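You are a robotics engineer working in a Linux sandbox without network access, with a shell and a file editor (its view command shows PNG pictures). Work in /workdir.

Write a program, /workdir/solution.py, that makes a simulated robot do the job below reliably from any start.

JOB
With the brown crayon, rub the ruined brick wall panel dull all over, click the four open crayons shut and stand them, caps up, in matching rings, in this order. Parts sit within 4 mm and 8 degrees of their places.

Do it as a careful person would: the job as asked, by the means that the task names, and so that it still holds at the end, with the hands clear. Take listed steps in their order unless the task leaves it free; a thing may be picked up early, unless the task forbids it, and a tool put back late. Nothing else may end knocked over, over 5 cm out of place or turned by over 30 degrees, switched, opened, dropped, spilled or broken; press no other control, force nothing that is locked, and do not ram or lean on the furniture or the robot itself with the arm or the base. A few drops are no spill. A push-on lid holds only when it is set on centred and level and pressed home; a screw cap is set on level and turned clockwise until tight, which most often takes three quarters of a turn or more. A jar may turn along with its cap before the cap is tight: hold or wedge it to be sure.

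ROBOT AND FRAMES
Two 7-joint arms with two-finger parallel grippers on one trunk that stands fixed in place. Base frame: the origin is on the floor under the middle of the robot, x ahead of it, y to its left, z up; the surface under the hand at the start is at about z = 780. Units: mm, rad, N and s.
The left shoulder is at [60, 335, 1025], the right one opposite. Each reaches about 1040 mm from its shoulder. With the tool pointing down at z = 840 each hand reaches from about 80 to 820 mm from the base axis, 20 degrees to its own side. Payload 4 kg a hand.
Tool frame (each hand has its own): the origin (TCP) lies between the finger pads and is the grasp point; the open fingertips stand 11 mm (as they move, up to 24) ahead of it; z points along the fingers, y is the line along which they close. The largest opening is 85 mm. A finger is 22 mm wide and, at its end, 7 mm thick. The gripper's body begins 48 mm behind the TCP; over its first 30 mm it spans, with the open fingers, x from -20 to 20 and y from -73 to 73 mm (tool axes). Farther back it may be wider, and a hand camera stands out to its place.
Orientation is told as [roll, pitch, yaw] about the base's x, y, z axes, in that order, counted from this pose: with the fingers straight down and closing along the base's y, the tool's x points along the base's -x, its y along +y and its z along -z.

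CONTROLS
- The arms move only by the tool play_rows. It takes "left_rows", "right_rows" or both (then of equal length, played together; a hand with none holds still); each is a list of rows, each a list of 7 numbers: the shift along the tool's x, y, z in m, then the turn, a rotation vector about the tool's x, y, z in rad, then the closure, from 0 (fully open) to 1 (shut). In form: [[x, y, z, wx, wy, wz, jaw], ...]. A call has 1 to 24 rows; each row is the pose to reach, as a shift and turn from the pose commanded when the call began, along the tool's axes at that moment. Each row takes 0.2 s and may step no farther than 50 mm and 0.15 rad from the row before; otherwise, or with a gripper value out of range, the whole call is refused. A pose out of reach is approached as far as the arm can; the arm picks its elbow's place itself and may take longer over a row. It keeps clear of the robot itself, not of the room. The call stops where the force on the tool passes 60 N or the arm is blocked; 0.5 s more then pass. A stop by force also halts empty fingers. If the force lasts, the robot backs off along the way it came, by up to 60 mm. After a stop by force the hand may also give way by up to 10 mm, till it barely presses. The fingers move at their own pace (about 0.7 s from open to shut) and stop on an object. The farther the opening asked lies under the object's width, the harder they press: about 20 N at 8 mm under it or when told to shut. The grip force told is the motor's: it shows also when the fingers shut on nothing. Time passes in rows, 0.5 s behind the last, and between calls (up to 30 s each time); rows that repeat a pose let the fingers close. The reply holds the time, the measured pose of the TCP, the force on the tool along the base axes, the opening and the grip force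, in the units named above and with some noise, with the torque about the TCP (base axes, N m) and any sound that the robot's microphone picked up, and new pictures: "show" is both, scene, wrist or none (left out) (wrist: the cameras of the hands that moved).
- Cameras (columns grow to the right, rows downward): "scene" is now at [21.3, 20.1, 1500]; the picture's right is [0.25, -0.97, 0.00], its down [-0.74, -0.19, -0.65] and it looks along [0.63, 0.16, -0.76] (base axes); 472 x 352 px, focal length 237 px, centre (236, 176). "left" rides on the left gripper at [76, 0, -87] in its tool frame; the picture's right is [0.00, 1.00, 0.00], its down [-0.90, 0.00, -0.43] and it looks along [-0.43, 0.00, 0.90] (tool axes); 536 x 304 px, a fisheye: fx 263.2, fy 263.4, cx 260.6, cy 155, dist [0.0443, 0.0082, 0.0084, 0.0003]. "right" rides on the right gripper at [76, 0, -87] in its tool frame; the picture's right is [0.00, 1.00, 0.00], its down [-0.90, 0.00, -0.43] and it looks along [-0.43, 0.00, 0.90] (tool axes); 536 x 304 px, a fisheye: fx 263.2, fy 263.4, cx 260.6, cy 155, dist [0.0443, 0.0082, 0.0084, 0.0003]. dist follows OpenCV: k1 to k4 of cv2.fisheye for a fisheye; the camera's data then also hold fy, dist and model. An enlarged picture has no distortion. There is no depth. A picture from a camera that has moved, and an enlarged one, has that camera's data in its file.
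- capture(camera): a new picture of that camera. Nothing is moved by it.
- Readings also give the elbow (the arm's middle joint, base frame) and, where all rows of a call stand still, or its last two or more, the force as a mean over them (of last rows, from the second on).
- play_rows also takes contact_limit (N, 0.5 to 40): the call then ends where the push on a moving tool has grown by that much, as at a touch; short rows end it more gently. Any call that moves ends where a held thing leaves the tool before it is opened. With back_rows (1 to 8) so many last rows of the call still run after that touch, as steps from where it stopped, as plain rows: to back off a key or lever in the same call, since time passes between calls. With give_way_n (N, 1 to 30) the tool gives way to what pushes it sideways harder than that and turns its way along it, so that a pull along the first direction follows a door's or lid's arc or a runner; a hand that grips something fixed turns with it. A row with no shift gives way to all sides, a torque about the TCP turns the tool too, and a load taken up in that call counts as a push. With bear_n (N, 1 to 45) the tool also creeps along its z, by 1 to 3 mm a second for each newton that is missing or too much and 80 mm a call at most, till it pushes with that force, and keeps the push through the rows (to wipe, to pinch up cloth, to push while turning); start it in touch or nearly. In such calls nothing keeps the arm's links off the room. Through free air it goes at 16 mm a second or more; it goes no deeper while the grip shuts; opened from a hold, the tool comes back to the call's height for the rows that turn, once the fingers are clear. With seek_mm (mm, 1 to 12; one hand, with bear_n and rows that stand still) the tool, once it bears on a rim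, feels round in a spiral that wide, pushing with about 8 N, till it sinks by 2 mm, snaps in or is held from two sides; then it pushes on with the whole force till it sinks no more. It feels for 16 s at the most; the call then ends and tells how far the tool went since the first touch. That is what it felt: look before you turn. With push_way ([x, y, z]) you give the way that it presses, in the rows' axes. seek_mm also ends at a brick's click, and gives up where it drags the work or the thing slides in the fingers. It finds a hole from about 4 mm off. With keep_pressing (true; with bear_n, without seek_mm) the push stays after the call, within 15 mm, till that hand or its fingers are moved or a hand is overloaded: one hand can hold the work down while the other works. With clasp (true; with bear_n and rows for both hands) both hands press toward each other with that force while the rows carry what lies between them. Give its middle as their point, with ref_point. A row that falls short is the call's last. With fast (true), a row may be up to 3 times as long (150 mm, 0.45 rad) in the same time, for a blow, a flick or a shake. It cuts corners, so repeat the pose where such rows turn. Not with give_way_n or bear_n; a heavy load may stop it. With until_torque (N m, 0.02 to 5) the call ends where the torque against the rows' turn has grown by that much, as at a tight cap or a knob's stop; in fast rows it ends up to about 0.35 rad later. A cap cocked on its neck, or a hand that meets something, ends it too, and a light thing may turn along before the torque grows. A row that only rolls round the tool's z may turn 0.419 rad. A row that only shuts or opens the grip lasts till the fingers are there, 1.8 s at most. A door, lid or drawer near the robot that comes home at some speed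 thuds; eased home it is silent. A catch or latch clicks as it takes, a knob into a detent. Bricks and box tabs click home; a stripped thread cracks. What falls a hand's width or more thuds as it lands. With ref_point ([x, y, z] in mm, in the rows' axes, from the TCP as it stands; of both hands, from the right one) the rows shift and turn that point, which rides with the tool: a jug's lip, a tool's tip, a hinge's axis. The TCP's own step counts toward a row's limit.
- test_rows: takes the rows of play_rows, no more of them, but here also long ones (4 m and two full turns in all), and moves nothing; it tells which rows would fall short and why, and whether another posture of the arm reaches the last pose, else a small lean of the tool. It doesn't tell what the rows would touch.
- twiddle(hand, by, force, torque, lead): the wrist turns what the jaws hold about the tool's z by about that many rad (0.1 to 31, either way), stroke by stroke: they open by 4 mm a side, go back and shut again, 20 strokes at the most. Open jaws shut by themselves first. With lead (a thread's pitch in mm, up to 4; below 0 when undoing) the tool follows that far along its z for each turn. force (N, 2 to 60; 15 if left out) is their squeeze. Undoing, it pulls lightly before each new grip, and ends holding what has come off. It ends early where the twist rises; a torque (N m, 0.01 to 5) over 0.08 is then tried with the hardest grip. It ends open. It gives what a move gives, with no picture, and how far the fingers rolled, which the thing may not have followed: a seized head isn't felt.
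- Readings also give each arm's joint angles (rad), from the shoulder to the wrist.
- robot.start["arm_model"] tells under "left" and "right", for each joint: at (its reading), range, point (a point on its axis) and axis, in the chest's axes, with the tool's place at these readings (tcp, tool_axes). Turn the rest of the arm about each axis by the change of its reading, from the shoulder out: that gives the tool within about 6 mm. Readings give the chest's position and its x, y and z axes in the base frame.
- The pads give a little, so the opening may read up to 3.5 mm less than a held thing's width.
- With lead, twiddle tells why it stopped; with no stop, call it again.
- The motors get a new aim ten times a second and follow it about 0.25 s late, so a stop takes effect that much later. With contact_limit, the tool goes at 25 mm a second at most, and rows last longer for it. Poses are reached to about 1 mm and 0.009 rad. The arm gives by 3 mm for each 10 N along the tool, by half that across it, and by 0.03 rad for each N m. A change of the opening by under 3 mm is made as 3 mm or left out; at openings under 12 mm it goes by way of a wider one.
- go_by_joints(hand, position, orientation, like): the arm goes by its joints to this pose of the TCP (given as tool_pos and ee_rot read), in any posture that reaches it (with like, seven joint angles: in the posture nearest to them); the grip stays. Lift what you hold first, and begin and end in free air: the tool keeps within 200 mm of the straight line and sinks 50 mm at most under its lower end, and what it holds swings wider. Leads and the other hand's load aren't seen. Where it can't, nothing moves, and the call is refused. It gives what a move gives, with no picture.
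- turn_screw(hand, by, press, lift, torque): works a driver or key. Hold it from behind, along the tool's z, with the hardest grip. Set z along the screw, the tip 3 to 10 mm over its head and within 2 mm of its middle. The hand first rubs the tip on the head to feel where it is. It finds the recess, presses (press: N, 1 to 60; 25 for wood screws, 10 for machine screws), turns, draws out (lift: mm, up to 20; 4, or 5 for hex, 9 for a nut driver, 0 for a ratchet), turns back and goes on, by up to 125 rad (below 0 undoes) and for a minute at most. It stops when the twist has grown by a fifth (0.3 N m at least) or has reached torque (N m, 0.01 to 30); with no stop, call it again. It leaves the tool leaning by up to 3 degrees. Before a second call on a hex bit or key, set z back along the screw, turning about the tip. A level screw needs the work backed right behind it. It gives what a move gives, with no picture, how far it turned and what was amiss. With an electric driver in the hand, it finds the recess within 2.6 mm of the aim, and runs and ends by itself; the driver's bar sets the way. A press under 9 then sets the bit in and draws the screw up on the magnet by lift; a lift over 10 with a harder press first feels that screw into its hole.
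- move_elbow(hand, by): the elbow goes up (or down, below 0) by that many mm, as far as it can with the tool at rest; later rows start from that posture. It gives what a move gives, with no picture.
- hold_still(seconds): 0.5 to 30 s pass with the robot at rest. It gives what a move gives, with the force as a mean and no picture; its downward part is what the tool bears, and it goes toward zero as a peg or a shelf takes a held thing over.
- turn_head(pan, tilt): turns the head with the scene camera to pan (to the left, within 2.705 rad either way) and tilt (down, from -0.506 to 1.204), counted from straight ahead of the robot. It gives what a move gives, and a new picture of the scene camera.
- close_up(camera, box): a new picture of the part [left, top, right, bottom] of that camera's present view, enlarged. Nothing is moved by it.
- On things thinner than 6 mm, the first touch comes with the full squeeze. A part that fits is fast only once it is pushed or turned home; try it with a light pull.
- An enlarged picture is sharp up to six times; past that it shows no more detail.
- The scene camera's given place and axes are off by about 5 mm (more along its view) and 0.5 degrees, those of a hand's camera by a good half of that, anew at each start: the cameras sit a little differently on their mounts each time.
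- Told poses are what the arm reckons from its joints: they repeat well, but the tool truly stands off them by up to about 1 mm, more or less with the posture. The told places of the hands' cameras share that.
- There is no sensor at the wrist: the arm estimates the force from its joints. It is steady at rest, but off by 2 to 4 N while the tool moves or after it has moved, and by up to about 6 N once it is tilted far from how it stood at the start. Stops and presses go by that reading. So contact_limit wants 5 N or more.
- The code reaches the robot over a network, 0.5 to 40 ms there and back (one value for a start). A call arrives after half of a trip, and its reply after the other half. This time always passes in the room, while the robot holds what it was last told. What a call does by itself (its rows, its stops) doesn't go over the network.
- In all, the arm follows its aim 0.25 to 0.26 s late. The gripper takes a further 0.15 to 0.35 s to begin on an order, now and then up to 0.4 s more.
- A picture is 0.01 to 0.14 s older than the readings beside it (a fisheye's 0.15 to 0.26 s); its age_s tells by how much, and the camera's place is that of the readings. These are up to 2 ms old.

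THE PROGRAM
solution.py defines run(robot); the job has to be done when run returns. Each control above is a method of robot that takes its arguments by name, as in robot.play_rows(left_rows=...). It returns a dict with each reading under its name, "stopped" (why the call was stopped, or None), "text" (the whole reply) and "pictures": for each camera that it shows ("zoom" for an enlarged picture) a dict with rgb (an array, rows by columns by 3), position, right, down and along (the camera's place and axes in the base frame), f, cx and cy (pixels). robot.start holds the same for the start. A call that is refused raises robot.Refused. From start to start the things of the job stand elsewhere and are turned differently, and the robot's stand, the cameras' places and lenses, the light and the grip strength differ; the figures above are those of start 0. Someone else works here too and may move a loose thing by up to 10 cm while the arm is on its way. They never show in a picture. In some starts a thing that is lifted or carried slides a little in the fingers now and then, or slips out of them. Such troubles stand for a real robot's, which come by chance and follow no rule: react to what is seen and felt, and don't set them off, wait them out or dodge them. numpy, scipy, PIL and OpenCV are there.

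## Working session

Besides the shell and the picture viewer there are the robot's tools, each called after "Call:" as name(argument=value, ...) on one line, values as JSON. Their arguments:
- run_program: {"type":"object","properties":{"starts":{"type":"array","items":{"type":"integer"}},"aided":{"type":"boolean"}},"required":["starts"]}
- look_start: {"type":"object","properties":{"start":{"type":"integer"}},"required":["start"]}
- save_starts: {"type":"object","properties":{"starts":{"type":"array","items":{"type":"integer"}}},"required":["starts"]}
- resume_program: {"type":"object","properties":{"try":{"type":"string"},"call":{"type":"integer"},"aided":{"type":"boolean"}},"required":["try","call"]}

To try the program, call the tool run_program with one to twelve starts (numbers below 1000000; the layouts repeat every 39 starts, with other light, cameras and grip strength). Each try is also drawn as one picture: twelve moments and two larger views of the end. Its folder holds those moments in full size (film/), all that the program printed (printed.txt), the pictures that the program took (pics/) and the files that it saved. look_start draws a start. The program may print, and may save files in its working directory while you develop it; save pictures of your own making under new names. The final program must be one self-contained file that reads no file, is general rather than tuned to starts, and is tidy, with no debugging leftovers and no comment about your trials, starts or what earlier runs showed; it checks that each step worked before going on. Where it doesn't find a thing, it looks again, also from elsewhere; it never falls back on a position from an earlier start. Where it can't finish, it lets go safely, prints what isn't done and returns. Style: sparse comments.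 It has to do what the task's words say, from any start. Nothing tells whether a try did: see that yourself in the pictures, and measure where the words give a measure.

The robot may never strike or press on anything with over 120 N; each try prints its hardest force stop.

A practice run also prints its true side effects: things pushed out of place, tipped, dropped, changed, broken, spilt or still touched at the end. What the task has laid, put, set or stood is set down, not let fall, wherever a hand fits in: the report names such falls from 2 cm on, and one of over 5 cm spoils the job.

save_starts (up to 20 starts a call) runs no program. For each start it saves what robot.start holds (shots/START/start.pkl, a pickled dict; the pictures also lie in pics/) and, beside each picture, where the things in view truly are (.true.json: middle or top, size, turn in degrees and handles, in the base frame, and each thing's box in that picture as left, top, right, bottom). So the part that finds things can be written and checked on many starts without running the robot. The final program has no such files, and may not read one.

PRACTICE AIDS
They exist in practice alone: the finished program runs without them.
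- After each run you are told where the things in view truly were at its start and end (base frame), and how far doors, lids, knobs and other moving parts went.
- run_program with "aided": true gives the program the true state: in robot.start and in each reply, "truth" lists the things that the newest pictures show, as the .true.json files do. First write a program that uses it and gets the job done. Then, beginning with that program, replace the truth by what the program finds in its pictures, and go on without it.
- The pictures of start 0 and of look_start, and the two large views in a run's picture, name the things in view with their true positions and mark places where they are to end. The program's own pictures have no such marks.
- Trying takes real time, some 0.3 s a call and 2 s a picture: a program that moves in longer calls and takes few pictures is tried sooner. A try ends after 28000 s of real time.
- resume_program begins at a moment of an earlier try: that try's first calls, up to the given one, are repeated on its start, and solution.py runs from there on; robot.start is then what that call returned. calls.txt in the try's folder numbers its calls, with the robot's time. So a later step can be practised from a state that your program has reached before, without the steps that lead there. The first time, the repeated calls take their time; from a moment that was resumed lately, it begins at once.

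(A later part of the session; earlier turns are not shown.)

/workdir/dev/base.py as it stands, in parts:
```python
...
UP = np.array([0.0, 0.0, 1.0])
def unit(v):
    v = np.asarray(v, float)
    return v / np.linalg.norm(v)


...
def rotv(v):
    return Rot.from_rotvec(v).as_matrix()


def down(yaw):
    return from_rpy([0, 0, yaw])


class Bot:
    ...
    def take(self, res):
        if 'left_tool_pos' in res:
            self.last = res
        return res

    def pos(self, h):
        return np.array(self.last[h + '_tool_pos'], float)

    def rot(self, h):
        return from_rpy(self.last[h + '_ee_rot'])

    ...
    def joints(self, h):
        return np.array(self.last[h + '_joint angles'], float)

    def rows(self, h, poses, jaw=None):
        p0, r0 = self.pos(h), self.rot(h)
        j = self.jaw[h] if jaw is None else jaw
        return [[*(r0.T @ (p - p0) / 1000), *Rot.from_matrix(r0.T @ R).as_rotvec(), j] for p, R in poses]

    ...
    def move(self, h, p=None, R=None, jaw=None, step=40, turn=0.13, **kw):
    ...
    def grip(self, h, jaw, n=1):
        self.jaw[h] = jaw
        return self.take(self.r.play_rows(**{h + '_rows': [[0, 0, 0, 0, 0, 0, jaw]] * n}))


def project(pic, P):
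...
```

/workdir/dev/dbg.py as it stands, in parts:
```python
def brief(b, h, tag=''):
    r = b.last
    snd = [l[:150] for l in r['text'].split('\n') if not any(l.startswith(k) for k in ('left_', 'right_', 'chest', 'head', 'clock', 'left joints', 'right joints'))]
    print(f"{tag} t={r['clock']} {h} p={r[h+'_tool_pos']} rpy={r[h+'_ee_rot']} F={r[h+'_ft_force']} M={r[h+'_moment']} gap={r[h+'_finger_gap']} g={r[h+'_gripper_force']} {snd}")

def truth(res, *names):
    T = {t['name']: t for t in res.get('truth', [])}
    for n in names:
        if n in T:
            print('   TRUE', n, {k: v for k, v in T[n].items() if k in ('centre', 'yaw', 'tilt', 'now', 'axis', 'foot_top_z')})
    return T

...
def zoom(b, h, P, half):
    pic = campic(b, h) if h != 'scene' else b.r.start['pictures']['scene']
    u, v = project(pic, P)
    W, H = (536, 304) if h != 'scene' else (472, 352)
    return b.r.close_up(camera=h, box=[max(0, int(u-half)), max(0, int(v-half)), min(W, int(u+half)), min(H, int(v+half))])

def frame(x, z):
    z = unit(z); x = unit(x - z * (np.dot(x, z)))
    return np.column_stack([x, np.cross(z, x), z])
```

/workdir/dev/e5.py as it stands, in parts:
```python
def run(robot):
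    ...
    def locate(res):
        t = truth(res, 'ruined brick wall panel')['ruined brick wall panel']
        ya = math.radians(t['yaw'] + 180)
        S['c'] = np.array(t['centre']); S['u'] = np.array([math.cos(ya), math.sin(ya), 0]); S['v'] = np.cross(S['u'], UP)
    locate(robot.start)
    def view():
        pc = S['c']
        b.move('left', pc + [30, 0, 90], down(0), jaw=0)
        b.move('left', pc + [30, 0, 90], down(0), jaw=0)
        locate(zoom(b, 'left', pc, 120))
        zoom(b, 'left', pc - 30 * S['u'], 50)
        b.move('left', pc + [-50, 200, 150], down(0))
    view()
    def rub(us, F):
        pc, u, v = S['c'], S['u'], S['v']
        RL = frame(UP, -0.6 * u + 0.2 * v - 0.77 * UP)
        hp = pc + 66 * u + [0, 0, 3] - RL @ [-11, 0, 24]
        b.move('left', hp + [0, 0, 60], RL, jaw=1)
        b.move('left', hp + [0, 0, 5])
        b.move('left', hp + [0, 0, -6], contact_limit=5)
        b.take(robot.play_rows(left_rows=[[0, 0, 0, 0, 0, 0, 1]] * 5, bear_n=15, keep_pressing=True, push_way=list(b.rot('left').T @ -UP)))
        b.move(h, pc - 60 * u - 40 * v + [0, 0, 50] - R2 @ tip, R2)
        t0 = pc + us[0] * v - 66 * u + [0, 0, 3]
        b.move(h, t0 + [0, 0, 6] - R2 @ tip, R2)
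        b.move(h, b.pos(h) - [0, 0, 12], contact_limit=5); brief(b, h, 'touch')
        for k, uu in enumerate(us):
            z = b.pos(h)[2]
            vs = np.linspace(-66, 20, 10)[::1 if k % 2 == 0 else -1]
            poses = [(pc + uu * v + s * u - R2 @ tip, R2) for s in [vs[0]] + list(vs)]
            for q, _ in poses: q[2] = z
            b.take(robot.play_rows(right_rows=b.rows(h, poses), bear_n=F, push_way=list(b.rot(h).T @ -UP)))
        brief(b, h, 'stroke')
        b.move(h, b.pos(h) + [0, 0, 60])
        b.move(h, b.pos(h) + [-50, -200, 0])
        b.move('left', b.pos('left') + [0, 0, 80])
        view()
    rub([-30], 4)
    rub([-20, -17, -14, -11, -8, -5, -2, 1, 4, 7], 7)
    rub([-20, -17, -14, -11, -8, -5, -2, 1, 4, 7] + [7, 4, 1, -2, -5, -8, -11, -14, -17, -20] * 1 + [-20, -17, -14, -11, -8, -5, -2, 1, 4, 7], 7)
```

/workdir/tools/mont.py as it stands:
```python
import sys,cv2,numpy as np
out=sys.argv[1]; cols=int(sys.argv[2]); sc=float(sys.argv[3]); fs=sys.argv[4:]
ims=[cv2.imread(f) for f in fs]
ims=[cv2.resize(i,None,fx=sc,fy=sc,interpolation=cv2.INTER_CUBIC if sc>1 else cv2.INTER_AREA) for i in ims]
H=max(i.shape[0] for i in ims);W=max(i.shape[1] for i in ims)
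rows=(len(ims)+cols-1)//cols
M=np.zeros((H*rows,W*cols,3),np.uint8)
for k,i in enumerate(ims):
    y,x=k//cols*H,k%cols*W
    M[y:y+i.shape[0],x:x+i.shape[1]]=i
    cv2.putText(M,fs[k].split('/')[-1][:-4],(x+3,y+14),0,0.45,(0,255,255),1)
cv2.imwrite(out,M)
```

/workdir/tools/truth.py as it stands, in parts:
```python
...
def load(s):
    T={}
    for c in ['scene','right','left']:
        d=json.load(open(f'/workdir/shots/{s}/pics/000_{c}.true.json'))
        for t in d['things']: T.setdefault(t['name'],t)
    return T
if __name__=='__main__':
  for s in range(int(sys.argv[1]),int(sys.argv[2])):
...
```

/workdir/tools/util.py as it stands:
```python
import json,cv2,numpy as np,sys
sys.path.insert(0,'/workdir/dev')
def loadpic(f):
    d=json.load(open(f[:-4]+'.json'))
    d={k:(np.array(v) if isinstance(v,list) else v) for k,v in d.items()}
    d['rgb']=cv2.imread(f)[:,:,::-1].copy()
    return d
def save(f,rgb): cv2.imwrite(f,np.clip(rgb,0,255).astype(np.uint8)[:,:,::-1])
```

View /workdir/view/m.png

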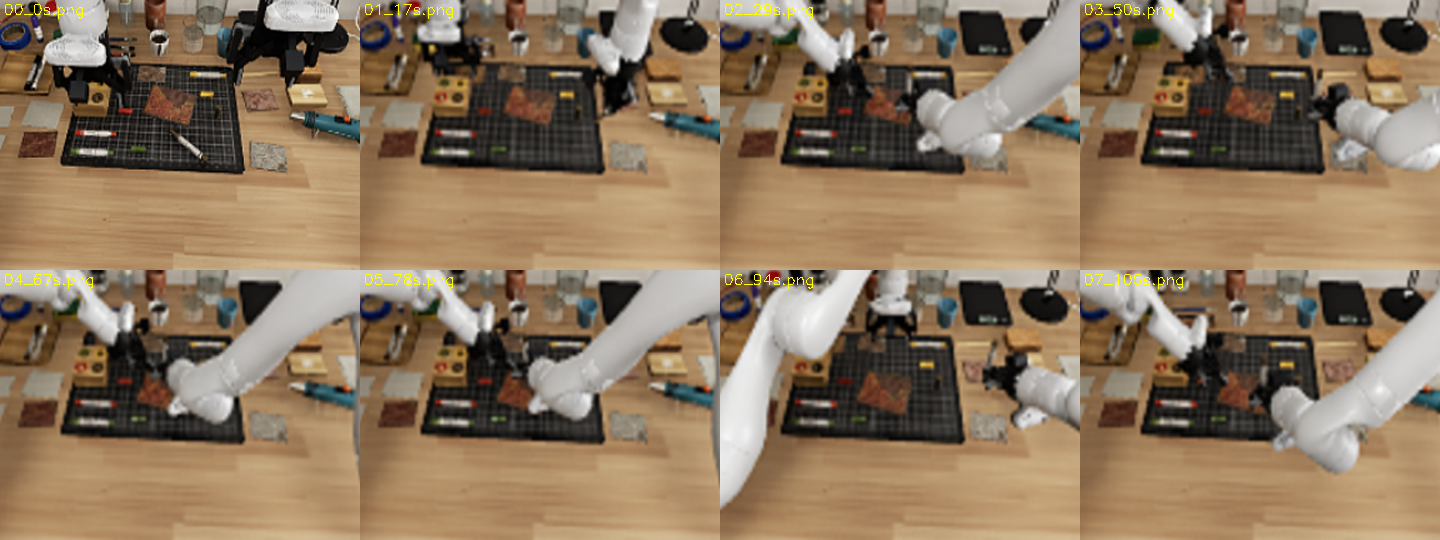

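View /workdir/view/m2.png

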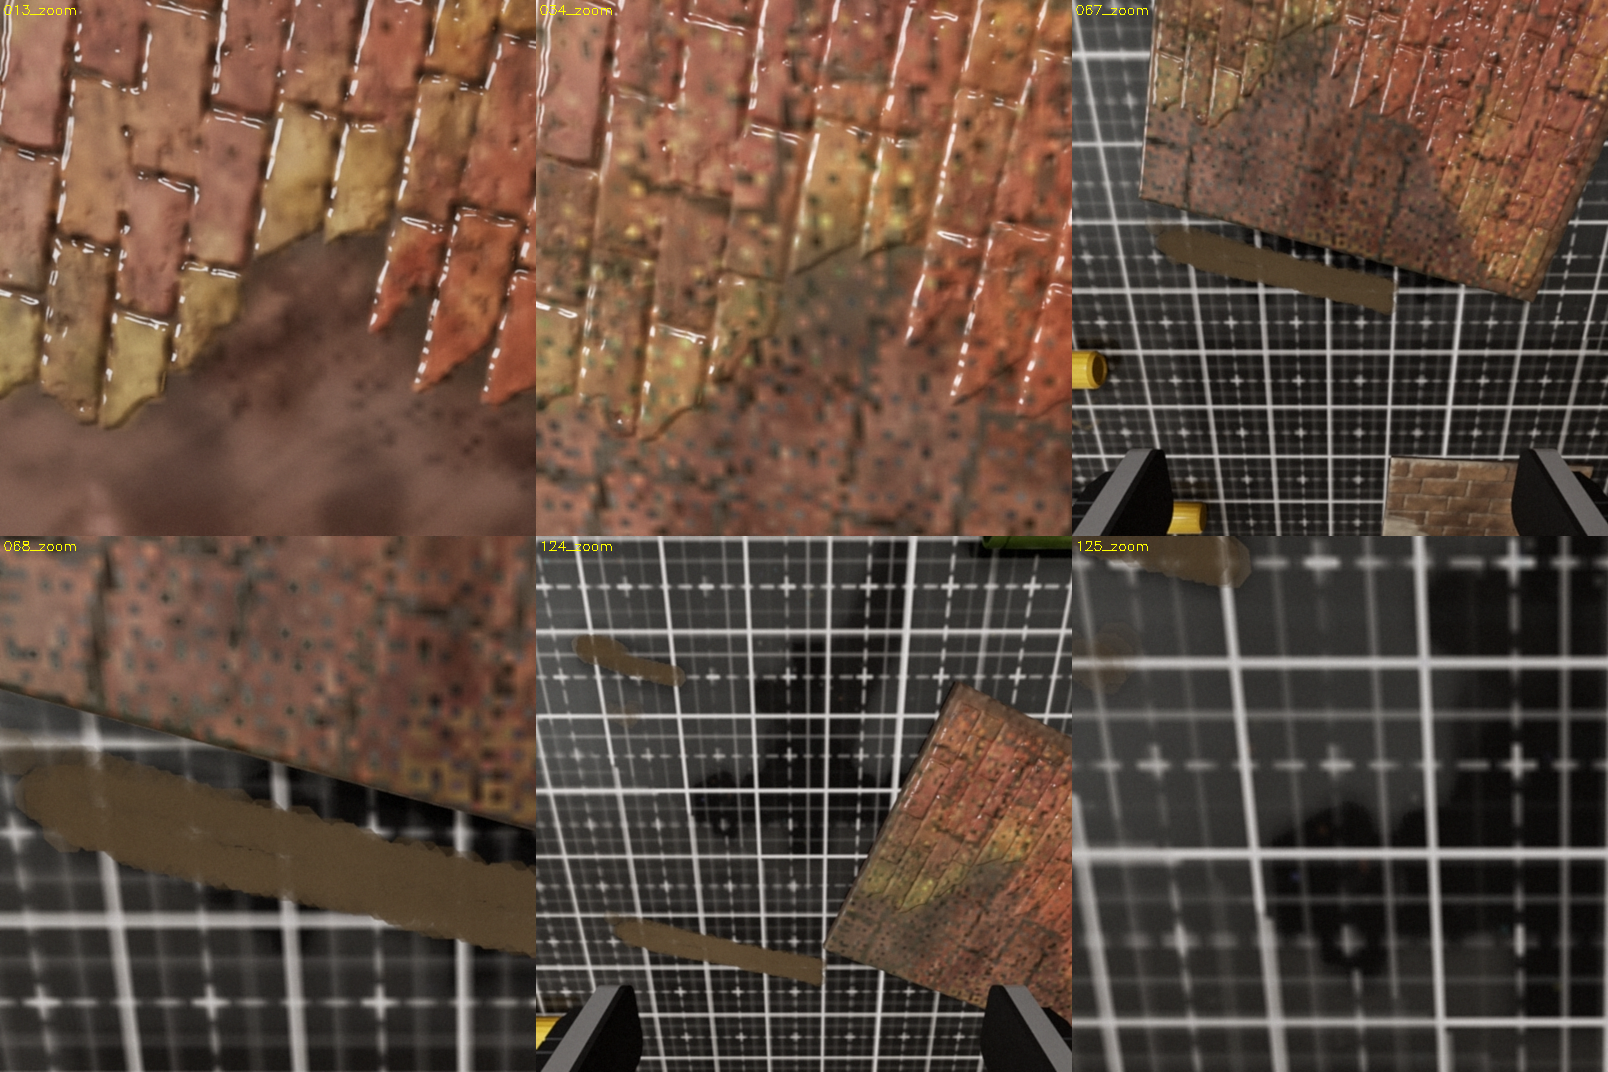

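```bash
cd /workdir; python3 - <<'E'
s=open('dev/e5.py').read()
a=s.index("    def view():")
s=s[:a]+'''    def view():
        for k in range(2):
            pc = S['c']
            b.move('left', pc + [30, 0, 90], down(0), jaw=0)
            b.move('left', pc + [30, 0, 90], down(0), jaw=0)
            locate(zoom(b, 'left', pc, 125))
            if np.linalg.norm(S['c'] - pc) < 5: break
        zoom(b, 'left', pc - 25 * S['u'] - 15 * S['v'], 70)
        b.move('left', pc + [-50, 200, 150], down(0))
    view()
    def rub(us, F):
        b.move(h, S['c'] + [-30, -90, 90] - R2 @ tip, R2)
        for k in range(3):
            pc, u, v = S['c'], S['u'], S['v']
            RL = frame(UP, -0.6 * u + 0.2 * v - 0.77 * UP)
            hp = pc + 64 * u + [0, 0, 3] - RL @ [-11, 0, 24]
            b.move('left', hp + [0, 0, 60], RL, jaw=1)
            b.move('left', hp + [0, 0, 5])
            b.move('left', hp + [0, 0, -6], contact_limit=5)
            b.take(robot.play_rows(left_rows=[[0, 0, 0, 0, 0, 0, 1]] * 5, bear_n=15, keep_pressing=True, push_way=list(b.rot('left').T @ -UP)))
            locate(robot.capture(camera='left'))
            if np.linalg.norm(S['c'] - pc) < 3: break
            print('MOVED')
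            b.move('left', b.pos('left') + [0, 0, 60])
        t0 = pc + us[0] * v - 66 * u + [0, 0, 3]
        b.move(h, t0 + [0, 0, 6] - R2 @ tip, R2)
        b.move(h, b.pos(h) - [0, 0, 12], contact_limit=5); brief(b, h, 'touch')
        z0 = b.pos(h)[2]
        for k, uu in enumerate(us):
            z = b.pos(h)[2]
            if z < z0 - 3: print('SANK'); break
            vs = np.linspace(-66, -10, 7)[::1 if k % 2 == 0 else -1]
            poses = [(pc + uu * v + s * u - R2 @ tip, R2) for s in [vs[0]] + list(vs)]
            for q, _ in poses: q[2] = z
            b.take(robot.play_rows(right_rows=b.rows(h, poses), bear_n=F, push_way=list(b.rot(h).T @ -UP)))
        brief(b, h, 'stroke')
        locate(robot.capture(camera='left'))
        b.move(h, b.pos(h) + [0, 0, 60])
        b.move(h, b.pos(h) + [-50, -200, 0])
        b.move('left', b.pos('left') + [0, 0, 80])
        view()
    rub([-45], 5)
    A = list(range(-45, -14, 3))
    rub(A, 5)
    rub(A + A[::-1] + A + A[::-1], 5)
'''
open('dev/e5.py','w').write(s)
E
cat dev/base.py dev/dbg.py dev/e5.py > solution.py
```

```text
(no output)
```

Call:
run_program(starts=[1], aided=true)

```text
start 1: the program ran to its end; ended at 208 s after 119 calls; force stops 0; side effects: crayon brown is still touched; picture: runs/010_start1/film.png
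truly, at the start (base frame, mm): brown crayon middle [530.0, -54.0, 794.0], turned -128.0 degrees; ruined brick wall panel middle [664.0, 5.0, 790.0], turned -104.0 degrees; crayon stand middle [660.0, 245.0, 810.0], turned -90.0 degrees; red crayon middle [555.0, 215.0, 794.0], turned 0.0 degrees; green crayon middle [500.0, 215.0, 794.0], turned 0.0 degrees; yellow crayon middle [775.0, -120.0, 794.0], turned 0.0 degrees; red crayon cap middle [630.0, 140.0, 794.0], turned 90.0 degrees; brown crayon cap middle [630.0, -140.0, 806.0], turned -90.0 degrees; green crayon cap middle [515.0, 90.0, 794.0], turned 90.0 degrees; yellow crayon cap middle [700.0, -110.0, 794.0], turned 90.0 degrees; green crayon stick middle [500.0, 176.0, 794.0], slid to 14.0 (shut 0.0, open 28.0); red crayon stick middle [555.0, 176.0, 794.0], slid to 14.0 (shut 0.0, open 28.0); green crayon twist knob middle [500.0, 267.0, 794.0], turned to 630.0 degrees (shut 0.0, open 1260.0); red crayon twist knob middle [555.0, 267.0, 794.0], turned to 630.0 degrees (shut 0.0, open 1260.0); brown crayon stick middle [563.0, -12.0, 794.0], slid to 28.0 (shut 0.0, open 28.0); brown crayon twist knob middle [497.0, -94.0, 794.0], turned to 1260.0 degrees (shut 0.0, open 1260.0)
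truly, at the end (base frame, mm): brown crayon middle [556.0, -248.0, 916.0], turned 20.0 degrees; ruined brick wall panel middle [664.0, 4.0, 790.0], turned -104.0 degrees; crayon stand middle [660.0, 245.0, 810.0], turned -90.0 degrees; red crayon middle [555.0, 215.0, 794.0], turned 0.0 degrees; green crayon middle [500.0, 215.0, 794.0], turned 0.0 degrees; yellow crayon middle [775.0, -120.0, 794.0], turned 0.0 degrees; red crayon cap middle [630.0, 140.0, 794.0], turned 90.0 degrees; brown crayon cap middle [630.0, -140.0, 806.0], turned -90.0 degrees; green crayon cap middle [515.0, 90.0, 794.0], turned 90.0 degrees; yellow crayon cap middle [700.0, -110.0, 794.0], turned 90.0 degrees; brown crayon stick middle [550.0, -250.0, 864.0], slid to 27.7 (shut 0.0, open 28.0); brown crayon twist knob middle [563.0, -246.0, 968.0], turned to 1245.9 degrees (shut 0.0, open 1260.0); wet paste panel middle [520.0, -275.0, 782.0], turned -96.0 degrees; red crayon stick middle [555.0, 176.0, 794.0], slid to 14.0 (shut 0.0, open 28.0); red crayon twist knob middle [555.0, 267.0, 794.0], turned to 630.0 degrees (shut 0.0, open 1260.0); green crayon stick middle [500.0, 176.0, 794.0], slid to 14.0 (shut 0.0, open 28.0)
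truly, parts that move: green crayon stick slides from 0 (shut) to 28 (open) mm: 14 at the start, 14 to 14 on the way, 14 at the end; red crayon stick slides from 0 (shut) to 28 (open) mm: 14 at the start, 14 to 14 on the way, 14 at the end; green crayon twist knob turns from 0 (shut) to 1260 (open) degrees: 630 at the start, 630 to 630 on the way, 630 at the end; red crayon twist knob turns from 0 (shut) to 1260 (open) degrees: 630 at the start, 630 to 630 on the way, 630 at the end; brown crayon stick slides from 0 (shut) to 28 (open) mm: 28 at the start, 27.7 to 28 on the way, 27.7 at the end; brown crayon twist knob turns from 0 (shut) to 1260 (open) degrees: 1260 at the start, 1245.9 to 1260 on the way, 1245.9 at the end; yellow crayon twist knob turns from 0 (shut) to 1260 (open) degrees: 630 at the start, 630 to 630 on the way, 630 at the end; yellow crayon stick slides from 0 (shut) to 28 (open) mm: 14 at the start, 14 to 14 on the way, 14 at the end
, 'yaw': -104.0, 'tilt': 0, 'foot_top_z': [786.0, 793.0]}
   TRUE ruined brick wall panel {'centre': [664.0, 5.0, 790.0], 'yaw': -104.0, 'tilt': 0, 'foot_top_z': [786.0, 793.0]}
   TRUE ruined brick wall panel {'centre': [664.0, 5.0, 790.0], 'yaw': -104.0, 'tilt': 0, 'foot_top_z': [786.0, 793.0]}
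touch t=31.2 right p=[585.9, -55.2, 849.3] rpy=[0.003, -0.961, 0.342] F=[1.2, -1.5, 0.7] M=[0.06, 0.38, 0.11] gap=14.4 g=38.8 ["stopped in row 1 (right hand): the force on the tool changed by as much as was asked; the commanded pose now lies on the row's line, as far along as t"]
stroke t=33.3 right p=[601.5, -1.5, 849.1] rpy=[-0.007, -0.967, 0.352] F=[-0.6, -4.8, 5.6] M=[0.28, -0.13, 0.15] gap=14.4 g=38.7 []
   TRUE ruined brick wall panel {'centre': [664.0, 5.0, 790.0], 'yaw': -104.0, 'tilt': 0, 'foot_top_z': [786.0, 793.0]}
   TRUE ruined brick wall panel {'centre': [664.0, 5.0, 790.0], 'yaw': -104.0, 'tilt': 0, 'foot_top_z': [786.0, 793.0]}
   TRUE ruined brick wall panel {'centre': [664.0, 4.0, 790.0], 'yaw': -104.0, 'tilt': 0, 'foot_top_z': [786.0, 793.0]}
touch t=56.4 right p=[586.8, -54.2, 848.9] rpy=[0.003, -0.963, 0.344] F=[1.0, -1.5, 0.5] M=[0.16, 0.23, 0.18] gap=14.4 g=38.8 ["stopped in row 1 (right hand): the force on the tool changed by as much as was asked; the commanded pose now lies on the row's line, as far along as t"]
stroke t=79.8 right p=[629.5, -11.4, 848.7] rpy=[-0.009, -0.958, 0.347] F=[-1.7, -4.5, 6.3] M=[0.09, -0.26, 0.13] gap=14.4 g=39.1 []
   TRUE ruined brick wall panel {'centre': [664.0, 4.0, 790.0], 'yaw': -104.0, 'tilt': 0, 'foot_top_z': [786.0, 793.0]}
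   TRUE ruined brick wall panel {'centre': [664.0, 4.0, 790.0], 'yaw': -104.0, 'tilt': 0, 'foot_top_z': [786.0, 793.0]}
   TRUE ruined brick wall panel {'centre': [664.0, 4.0, 790.0], 'yaw': -104.0, 'tilt': 0, 'foot_top_z': [786.0, 793.0]}
touch t=102.4 right p=[586.4, -56.4, 848.8] rpy=[-0.005, -0.961, 0.349] F=[-0.1, -2.2, -0.3] M=[0.16, 0.12, 0.22] gap=14.4 g=39.6 ["stopped in row 1 (right hand): the force on the tool changed by as much as was asked; the commanded pose now lies on the row's line, as far along as t"]
stroke t=196.1 right p=[586.5, -52.8, 848.7] rpy=[0.018, -0.96, 0.342] F=[1.0, 1.9, 5.0] M=[0.18, 0.06, -0.03] gap=14.4 g=38.9 []
   TRUE ruined brick wall panel {'centre': [665.0, 4.0, 790.0], 'yaw': -104.0, 'tilt': 0, 'foot_top_z': [786.0, 793.0]}
   TRUE ruined brick wall panel {'centre': [664.0, 4.0, 790.0], 'yaw': -104.0, 'tilt': 0, 'foot_top_z': [786.0, 793.0]}
```

```bash
cd /workdir; python3 tools/mont.py view/m2.png 2 1 $(ls runs/010_start1/pics/*zoom.png | sed -n '2p;4p;6p;8p')
```

```text
(no output)
```

View /workdir/view/m2.png

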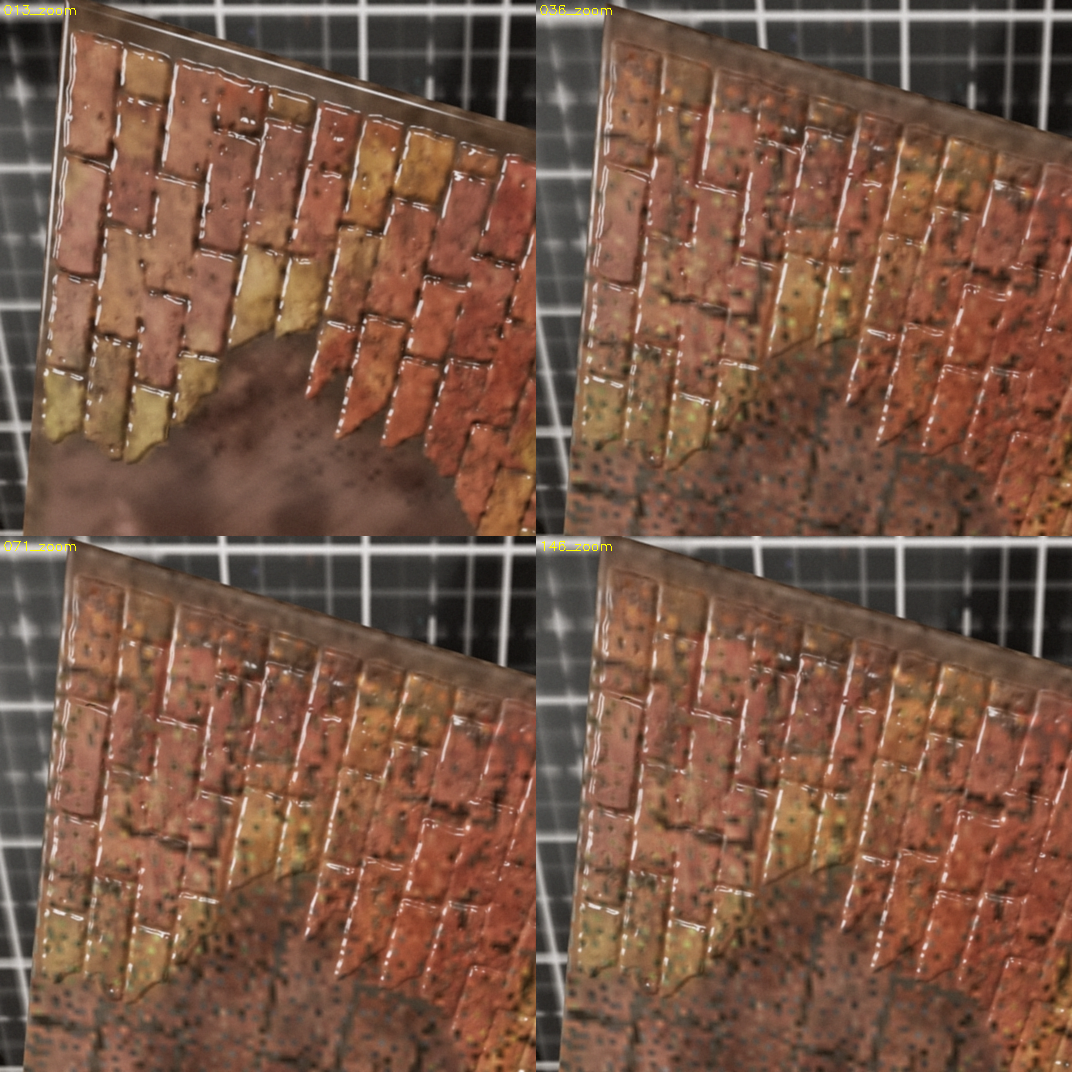

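```bash
cd /workdir; cat > tools/pdiff.py <<'E'
from util import *
from base import *
import glob
def ortho(pic,c,yaw,s=5,U=80,V=62,z=793):
    u=np.array([np.cos(yaw),np.sin(yaw),0]); v=np.cross(u,UP)
    a,b=np.meshgrid(np.arange(-U*s,U*s)/s,np.arange(-V*s,V*s)/s)
    P=np.array([c[0],c[1],z])+a[...,None]*u+b[...,None]*v
    q=project(pic,P).astype(np.float32)
    return cv2.remap(pic['rgb'],q[...,0]-.5,q[...,1]-.5,cv2.INTER_CUBIC).astype(np.float32)
def diff(a,b,gain=4,blur=1.5):
    m=((a.sum(2)>0)&(b.sum(2)>0)).astype(np.uint8); m[:50]=0;m[-50:]=0;m[:,:50]=0;m[:,-50:]=0
    m=cv2.erode(m,np.ones((21,21)))
    W=np.eye(3,dtype=np.float32)
    _,W=cv2.findTransformECC(a.mean(2),b.mean(2),W,cv2.MOTION_HOMOGRAPHY,(3,200,1e-6),m,5)
    w=cv2.warpPerspective(b,W,a.shape[1::-1],flags=cv2.INTER_CUBIC|cv2.WARP_INVERSE_MAP)
    w*=a[m>0].mean(0)/w[m>0].mean(0)
    return 128+gain*cv2.GaussianBlur(w-a,(0,0),blur)
def grid(im,s=5,U=80,V=62):
    im=np.ascontiguousarray(np.clip(im,0,255).astype(np.uint8))
    for k in range(-60,61,20):
        cv2.putText(im,str(k),(0,(k+V)*s+4),0,0.4,(0,255,255),1); cv2.putText(im,str(k),((k+U)*s-8,10),0,0.4,(0,255,255),1)
    return im
if __name__=='__main__':
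    fs=sorted(glob.glob('/workdir/runs/010_start1/pics/*zoom.png'))[1::2]
    o=[ortho(loadpic(f),(664,4),np.radians(76)) for f in fs]
    save('/workdir/view/m.png',np.hstack([grid(diff(o[1],o[2]))[:450,:550],grid(diff(o[2],o[3]))[:450,:550]]))
E
cd tools; python3 pdiff.py
```

```text
(no output)
```

View /workdir/view/m.png

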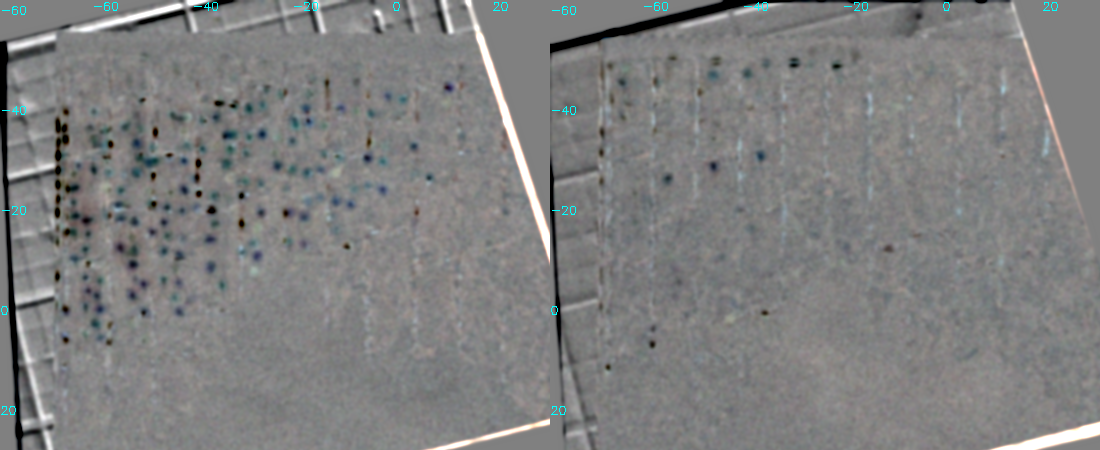

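```bash
cd /workdir; cat > tools/kin.py <<'E'
from util import *
from base import *
import pickle
from scipy.optimize import least_squares
ST=pickle.load(open('/workdir/shots/0/start.pkl','rb'))
class Arm:
    def __init__(s,h,st=ST):
        m=st['arm_model'][h]; s.h=h
        s.q0=np.array(m['at']); s.lim=np.array(m['range']); s.pt=np.array(m['point'])+st['chest position']; s.ax=np.array([unit(a) for a in m['axis']])
        s.tcp=np.array(m['tcp'])+st['chest position']; s.R=np.array(m['tool_axes']).T
        u,_,vt=np.linalg.svd(s.R); s.R=u@vt
    def fk(s,q):
        R=np.eye(3);t=np.zeros(3);P=[];A=[]
        for i in range(7):
            p=R@s.pt[i]+t;a=R@s.ax[i];P.append(p);A.append(a)
            Q=rotv(a*(q[i]-s.q0[i])); R=Q@R; t=Q@(t-p)+p
        return R@s.tcp+t,R@s.R,np.array(P),np.array(A)
    def track(s,q,p,R):
        p0,R0_,_,_=s.fk(q)
        w=Rot.from_matrix(R0_.T@R).as_rotvec()
        n=max(2,int(np.linalg.norm(p-p0)/30),int(np.linalg.norm(w)/.1))
        for k in list(range(1,n+1))+[n]*8:
            pt=p0+(p-p0)*k/n; Rt=R0_@rotv(w*k/n)
            for _ in range(2):
                pc,Rc,P,A=s.fk(q)
                e=np.r_[(pt-pc)/300,Rot.from_matrix(Rt@Rc.T).as_rotvec()]
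                J=np.vstack([np.cross(A,pc-P).T/300,A.T])
                Ji=J.T@np.linalg.inv(J@J.T+1e-3*np.eye(6))
                q=q+Ji@e
                q[3]=max(q[3],0.05)
        pc,Rc,P,A=s.fk(q)
        return q,np.linalg.norm(pc-p),P[3]
def frame(x, z):
    z = unit(z); x = unit(x - z * (np.dot(x, z)))
    return np.column_stack([x, np.cross(z, x), z])
if __name__=='__main__':
    np.set_printoptions(precision=2,suppress=True,linewidth=150)
    X,Y=np.eye(3)[:2]
    for h,sg in (('left',1),('right',-1)):
        a=Arm(h)
        for deg in (0,45,90,135,180):
            d=np.array([np.cos(np.radians(-sg*deg)),np.sin(np.radians(-sg*deg)),0])
            for roll in (-45,0,45):
              n=np.cross(UP,d)*sg
              q,_,_=a.track(a.q0,np.array([400,sg*100,950.]),down(sg*1.5))
              q,_,_=a.track(q,np.array([400,0,870.])-40*d,frame(d,-UP))
              q,e,el=a.track(q,np.array([400,0,870.])-40*d,frame(d,-UP*np.cos(np.radians(roll))-n*np.sin(np.radians(roll))))
              print(h,'x-dir',d[:2],'roll',roll,q,round(e,1),el.round())
E
cd tools; python3 kin.py | head -15; python3 - <<'E'
from util import *
from base import *
p=loadpic('/workdir/shots/0/pics/000_scene.png')
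for u,v in [(100,258),(300,320),(150,274),(300,110),(400,130)]:
    r=p['along']+p['right']*(u-p['cx'])/p['f']+p['down']*(v-p['cy'])/p['f']
    print(p['position']+r*(780-p['position'][2])/r[2])
E
```

```text
left x-dir [1. 0.] roll -45 [ 1.17  1.01  0.23  1.11  0.21  1.71 -1.02] 0.0 [ 203.    3. 1247.]
left x-dir [1. 0.] roll 0 [ 0.88  0.52  0.07  1.77 -0.05  0.84 -0.78] 0.0 [ 199.  170. 1389.]
left x-dir [1. 0.] roll 45 [-0.34  0.83 -1.02  2.24 -0.84  0.05  0.46] 0.0 [ 348.  440. 1312.]
left x-dir [ 0.71 -0.71] roll -45 [ 1.4   0.75  0.25  1.72  0.61  1.11 -0.8 ] 0.0 [ 115.   46. 1331.]
left x-dir [ 0.71 -0.71] roll 0 [ 0.69  0.51 -0.1   1.81  0.07  0.82 -0.05] 0.0 [ 221.  203. 1392.]
left x-dir [ 0.71 -0.71] roll 45 [ 0.02  0.82 -0.46  1.68 -0.44  1.07  0.67] 0.0 [ 365.  330. 1315.]
left x-dir [ 0. -1.] roll -45 [ 1.76  0.65  0.82  2.3   1.61  0.24 -1.15] 0.0 [  18.   73. 1356.]
left x-dir [ 0. -1.] roll 0 [ 0.52  0.55 -0.27  1.76  0.19  0.86  0.69] 0.0 [ 253.  227. 1385.]
left x-dir [ 0. -1.] roll 45 [ 0.31  1.05 -0.39  1.07 -0.1   1.72  0.96] 0.0 [ 409.  224. 1234.]
left x-dir [-0.71 -0.71] roll -45 [ 0.77  0.49  0.22  2.46  0.39 -0.62  1.33] 0.0 [ 207.  196. 1396.]
left x-dir [-0.71 -0.71] roll 0 [ 0.4   0.63 -0.45  1.65  0.32  0.93  1.39] 0.0 [ 289.  240. 1366.]
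left x-dir [-0.71 -0.71] roll 45 [ 0.63  1.23 -0.34  0.64  0.29  2.09  1.52] 0.0 [ 384.  103. 1169.]
left x-dir [-1. -0.] roll -45 [-0.39  0.98 -1.09  2.    0.34  0.26  2.53] 0.0 [ 375.  471. 1265.]
left x-dir [-1. -0.] roll 0 [ 0.34  0.73 -0.62  1.55  0.47  1.02  2.04] 0.0 [ 323.  243. 1342.]
left x-dir [-1. -0.] roll 45 [ 0.85  1.14 -0.34  0.84  0.67  1.91  2.02] 0.0 [ 317.   48. 1202.]
[189.76973496 497.60764723 780.        ]
[ 177.23389431 -113.46100106  780.        ]
[184.93959302 325.16350134 780.        ]
[1144.34520257  -35.89632523  780.        ]
[1096.99958121 -514.0131471   780.        ]
```

```bash
cd /workdir; cat > dev/e6.py <<'E'
X, Y = np.eye(3)[:2]
def pick(b, h, c, yaw):
    mid = yaw / 2
    b.move(h, [b.pos(h)[0], b.pos(h)[1], 1000], down(mid / 2), jaw=0.65)
    b.move(h, [c[0], c[1], 950], down(mid))
    b.move(h, [c[0], c[1], 900], down(mid * 1.5))
    b.move(h, [c[0], c[1], 820], down(yaw)); brief(b, h, 'above')
    b.move(h, [c[0], c[1], 800], down(yaw), contact_limit=5); brief(b, h, 'touch')
    b.move(h, [c[0], c[1], b.pos(h)[2] + 2], down(yaw))
    b.grip(h, 1); brief(b, h, 'grip')
    g = b.pos(h)
    b.move(h, b.pos(h) + [0, 0, 100])
    return g

def run(robot):
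    b = Bot(robot)
    T = {t['name']: t for t in robot.start['truth']}
    r = robot.test_rows(right_rows=[[0, 0, 0.1, 0, 0, 1.5, 0], [0, 0, 0.1, 0, 0, 3.0, 0], [-0.5, 0, 0.1, 0, 0, 3.0, 0]])
    print(r)
    print(robot.test_rows(right_rows=[[0, 0, 0.1, 0, 0, 1.5, 0]]))
    print(robot.test_rows(right_rows=[[0, 0, 0.1, 0, 0, -1.5, 0]]))
    c = np.array(T['red crayon']['centre']); k = np.array(T['red crayon cap']['centre'])
    g1 = pick(b, 'left', c, math.pi / 2)
    truth(robot.capture(camera='left'), 'red crayon')
    b.move('left', [400, 200, 950])
    g2 = pick(b, 'right', k + [0, 8, 0], -1.5 * math.pi)
    truth(robot.capture(camera='right'), 'red crayon cap')
    b.move('right', [400, -150, 950], down(-math.pi))
    b.move('right', [400, -150, 950], down(-math.pi / 2))
    M = np.array([380, 0, 870.])
    def R(d, roll): return frame(d, -UP * math.cos(roll) - X * math.sin(roll))
    RL, RR = R(-Y, math.radians(50)), R(Y, math.radians(-20))
    aL = np.array([56.5, 0, g1[2] - 793.5]); aR = np.array([28, 0, g2[2] - 793.5])
    b.move('left', M + 100 * Y - RL @ aL, RL); brief(b, 'left')
    b.move('right', M - 100 * Y - RR @ aR, RR); brief(b, 'right')
    b.move('left', M - RL @ aL, RL); brief(b, 'left')
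    b.move('right', M - 5 * Y - RR @ aR, RR); brief(b, 'right')
    print(b.joints('left'), b.joints('right'))
    truth(zoom(b, 'left', M, 75), 'red crayon', 'red crayon cap', 'red crayon stick')
    truth(zoom(b, 'right', M, 75), 'red crayon', 'red crayon cap')
    robot.capture(camera='left'); robot.capture(camera='right')
    zoom(b, 'scene', M, 90)
E
cat dev/base.py dev/dbg.py dev/e6.py > solution.py
```

```text
(no output)
```

Call:
run_program(starts=[3], aided=true)

```text
start 3: the program ran to its end; ended at 39 s after 33 calls; force stops 0; side effects: crayon red is still touched; crayon red/cap is still touched; picture: runs/011_start3/film.png
truly, at the start (base frame, mm): brown crayon middle [529.0, -154.0, 794.0], turned -128.0 degrees; ruined brick wall panel middle [663.0, -95.0, 790.0], turned -104.0 degrees; crayon stand middle [660.0, 145.0, 810.0], turned -90.0 degrees; red crayon middle [555.0, 115.0, 794.0], turned 0.0 degrees; green crayon middle [500.0, 115.0, 794.0], turned 0.0 degrees; yellow crayon middle [775.0, -220.0, 794.0], turned 0.0 degrees; red crayon cap middle [630.0, 40.0, 794.0], turned 90.0 degrees; brown crayon cap middle [630.0, -240.0, 806.0], turned -90.0 degrees; green crayon cap middle [515.0, -10.0, 794.0], turned 90.0 degrees; yellow crayon cap middle [700.0, -210.0, 794.0], turned 90.0 degrees; brown crayon twist knob middle [497.0, -194.0, 794.0], turned to 1260.0 degrees (shut 0.0, open 1260.0); wet paste panel middle [520.0, -375.0, 782.0], turned -96.0 degrees; brown crayon stick middle [563.0, -112.0, 794.0], slid to 28.0 (shut 0.0, open 28.0); powdered panel middle [700.0, -380.0, 782.0], turned -82.0 degrees; green crayon stick middle [500.0, 76.0, 794.0], slid to 14.0 (shut 0.0, open 28.0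); green crayon twist knob middle [500.0, 167.0, 794.0], turned to 630.0 degrees (shut 0.0, open 1260.0)
truly, at the end (base frame, mm): brown crayon middle [529.0, -154.0, 794.0], turned -128.0 degrees; ruined brick wall panel middle [663.0, -95.0, 790.0], turned -104.0 degrees; crayon stand middle [660.0, 145.0, 810.0], turned -90.0 degrees; red crayon middle [380.0, 57.0, 871.0], turned 0.0 degrees; green crayon middle [500.0, 115.0, 794.0], turned 0.0 degrees; yellow crayon middle [775.0, -220.0, 794.0], turned 0.0 degrees; red crayon cap middle [379.0, -25.0, 870.0], turned 179.0 degrees; brown crayon cap middle [630.0, -240.0, 806.0], turned -90.0 degrees; green crayon cap middle [515.0, -10.0, 794.0], turned 90.0 degrees; yellow crayon cap middle [700.0, -210.0, 794.0], turned 90.0 degrees; red crayon stick middle [380.0, 18.0, 871.0], slid to 14.0 (shut 0.0, open 28.0); red crayon twist knob middle [380.0, 109.0, 871.0], turned to 630.0 degrees (shut 0.0, open 1260.0); green crayon stick middle [500.0, 76.0, 794.0], slid to 14.0 (shut 0.0, open 28.0); green crayon twist knob middle [500.0, 167.0, 794.0], turned to 630.0 degrees (shut 0.0, open 1260.0); brown crayon twist knob middle [497.0, -194.0, 794.0], turned to 1260.0 degrees (shut 0.0, open 1260.0); brown crayon stick middle [563.0, -112.0, 794.0], slid to 28.0 (shut 0.0, open 28.0)
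truly, parts that move: brown crayon twist knob turns from 0 (shut) to 1260 (open) degrees: 1260 at the start, 1260 to 1260 on the way, 1260 at the end; brown crayon stick slides from 0 (shut) to 28 (open) mm: 28 at the start, 28 to 28 on the way, 28 at the end; green crayon stick slides from 0 (shut) to 28 (open) mm: 14 at the start, 14 to 14 on the way, 14 at the end; green crayon twist knob turns from 0 (shut) to 1260 (open) degrees: 630 at the start, 630 to 630 on the way, 630 at the end; red crayon stick slides from 0 (shut) to 28 (open) mm: 14 at the start, 14 to 14 on the way, 14 at the end; red crayon twist knob turns from 0 (shut) to 1260 (open) degrees: 630 at the start, 630 to 630 on the way, 630 at the end
vot': [500.0, 176.0, 794.0], 'now': 630.0, 'shut_open': [0.0, 1260.0]}], 'pictures': {}}
above t=5.6 left p=[554.9, 115.4, 819.6] rpy=[0.004, 0.0, 1.573] F=[1.4, 0.8, -0.5] M=[-0.1, 0.14, 0.01] gap=29.4 g=0.1 []
touch t=6.9 left p=[555.1, 115.7, 809.9] rpy=[-0.005, 0.0, 1.569] F=[0.6, -0.2, 1.5] M=[0.15, 0.17, 0.01] gap=29.4 g=0.1 ["stopped in row 1 (left hand): the force on the tool changed by as much as was asked; the commanded pose now lies on the row's line, as far along as th"]
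grip t=8.8 left p=[554.9, 114.2, 811.8] rpy=[0.003, 0.0, 1.571] F=[0.6, -0.5, 0.5] M=[0.03, 0.15, -0.03] gap=13.9 g=33.2 []
   TRUE red crayon {'centre': [555.0, 115.0, 894.0], 'yaw': 0.0, 'tilt': 90, 'foot_top_z': [887.0, 901.0]}
above t=22.1 right p=[630.3, 48.1, 819.6] rpy=[-0.005, 0.0, 1.567] F=[-1.7, -0.6, 0.6] M=[-0.12, -0.24, -0.09] gap=29.1 g=0.1 []
touch t=23.5 right p=[630.2, 48.4, 810.2] rpy=[0.004, 0.0, 1.569] F=[-1.0, -0.2, 1.9] M=[-0.16, -0.12, -0.02] gap=29.1 g=0.1 ["stopped in row 1 (right hand): the force on the tool changed by as much as was asked; the commanded pose now lies on the row's line, as far along as t"]
grip t=25.4 right p=[629.3, 48.0, 811.9] rpy=[-0.003, 0.0, 1.569] F=[0.1, -0.7, 1.4] M=[0.05, 0.0, -0.05] gap=14.3 g=32.7 []
   TRUE red crayon cap {'centre': [629.0, 39.0, 894.0], 'yaw': 1.0, 'tilt': 90, 'foot_top_z': [886.0, 901.0]}
 t=34.8 left p=[394.3, 157.3, 881.8] rpy=[0.876, 0.004, 1.571] F=[-1.1, 0.6, -0.4] M=[-0.13, 0.1, 0.16] gap=13.9 g=32.9 []
 t=36.1 right p=[373.8, -127.4, 887.1] rpy=[0.347, 0.002, -1.569] F=[-1.2, -0.6, 0.3] M=[0.03, -0.15, 0.09] gap=14.3 g=32.8 []
 t=37.2 left p=[393.4, 55.4, 881.7] rpy=[0.874, -0.002, 1.567] F=[-1.4, 0.5, 1.1] M=[0.01, -0.11, 0.08] gap=13.9 g=32.7 []
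 t=38.5 right p=[373.1, -33.2, 886.3] rpy=[0.353, -0.007, -1.571] F=[-0.6, -1.4, 1.5] M=[0.16, -0.16, 0.05] gap=14.3 g=32.4 []
[ 0.504  1.035  0.136  1.068 -0.428  1.874  1.241] [ 0.48   0.475 -0.654  2.028  0.922  0.775 -0.178]
   TRUE red crayon {'centre': [380.0, 57.0, 871.0], 'yaw': 0.0, 'tilt': 90, 'foot_top_z': [861.0, 881.0]}
   TRUE red crayon cap {'centre': [379.0, -26.0, 869.0], 'yaw': 179.0, 'tilt': 90, 'foot_top_z': [860.0, 879.0]}
   TRUE red crayon stick {'centre': [380.0, 18.0, 871.0], 'axis': [0.0, -1.0, 0.0], 'now': 14.0}
   TRUE red crayon {'centre': [380.0, 57.0, 871.0], 'yaw': 0.0, 'tilt': 90, 'foot_top_z': [861.0, 881.0]}
   TRUE red crayon cap {'centre': [379.0, -26.0, 869.0], 'yaw': 179.0, 'tilt': 90, 'foot_top_z': [860.0, 879.0]}
```

```bash
cd /workdir; head -3 runs/011_start3/printed.txt | python3 -c "
import sys
for l in sys.stdin:
    d=eval(l); d.pop('truth',None); print(d)"; python3 tools/mont.py view/m.png 3 0.9 $(ls runs/011_start3/pics/*zoom.png) $(ls runs/011_start3/pics/*[t].png | tail -2)
```

```text
{'stopped': None, 'text': 'right hand would fall short: row 3 (row 3: joint 4 at its end (1 is at the shoulder); short by 199.0 mm and 0.0 rad; no clear posture reaches the last pose from here)', 'right hand would fall short': 'row 3 (row 3: joint 4 at its end (1 is at the shoulder); short by 199.0 mm and 0.0 rad; no clear posture reaches the last pose from here)', 'pictures': {}}
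{'stopped': None, 'text': 'every row is in reach', 'every row is in reach': '', 'pictures': {}}
{'stopped': None, 'text': 'right hand would fall short: row 1 (row 1: joint 6, 7 at its end (1 is at the shoulder); short by 15.0 mm and 0.244 rad; another posture of the arm reaches the last pose)', 'right hand would fall short': 'row 1 (row 1: joint 6, 7 at its end (1 is at the shoulder); short by 15.0 mm and 0.244 rad; another posture of the arm reaches the last pose)', 'pictures': {}}
```

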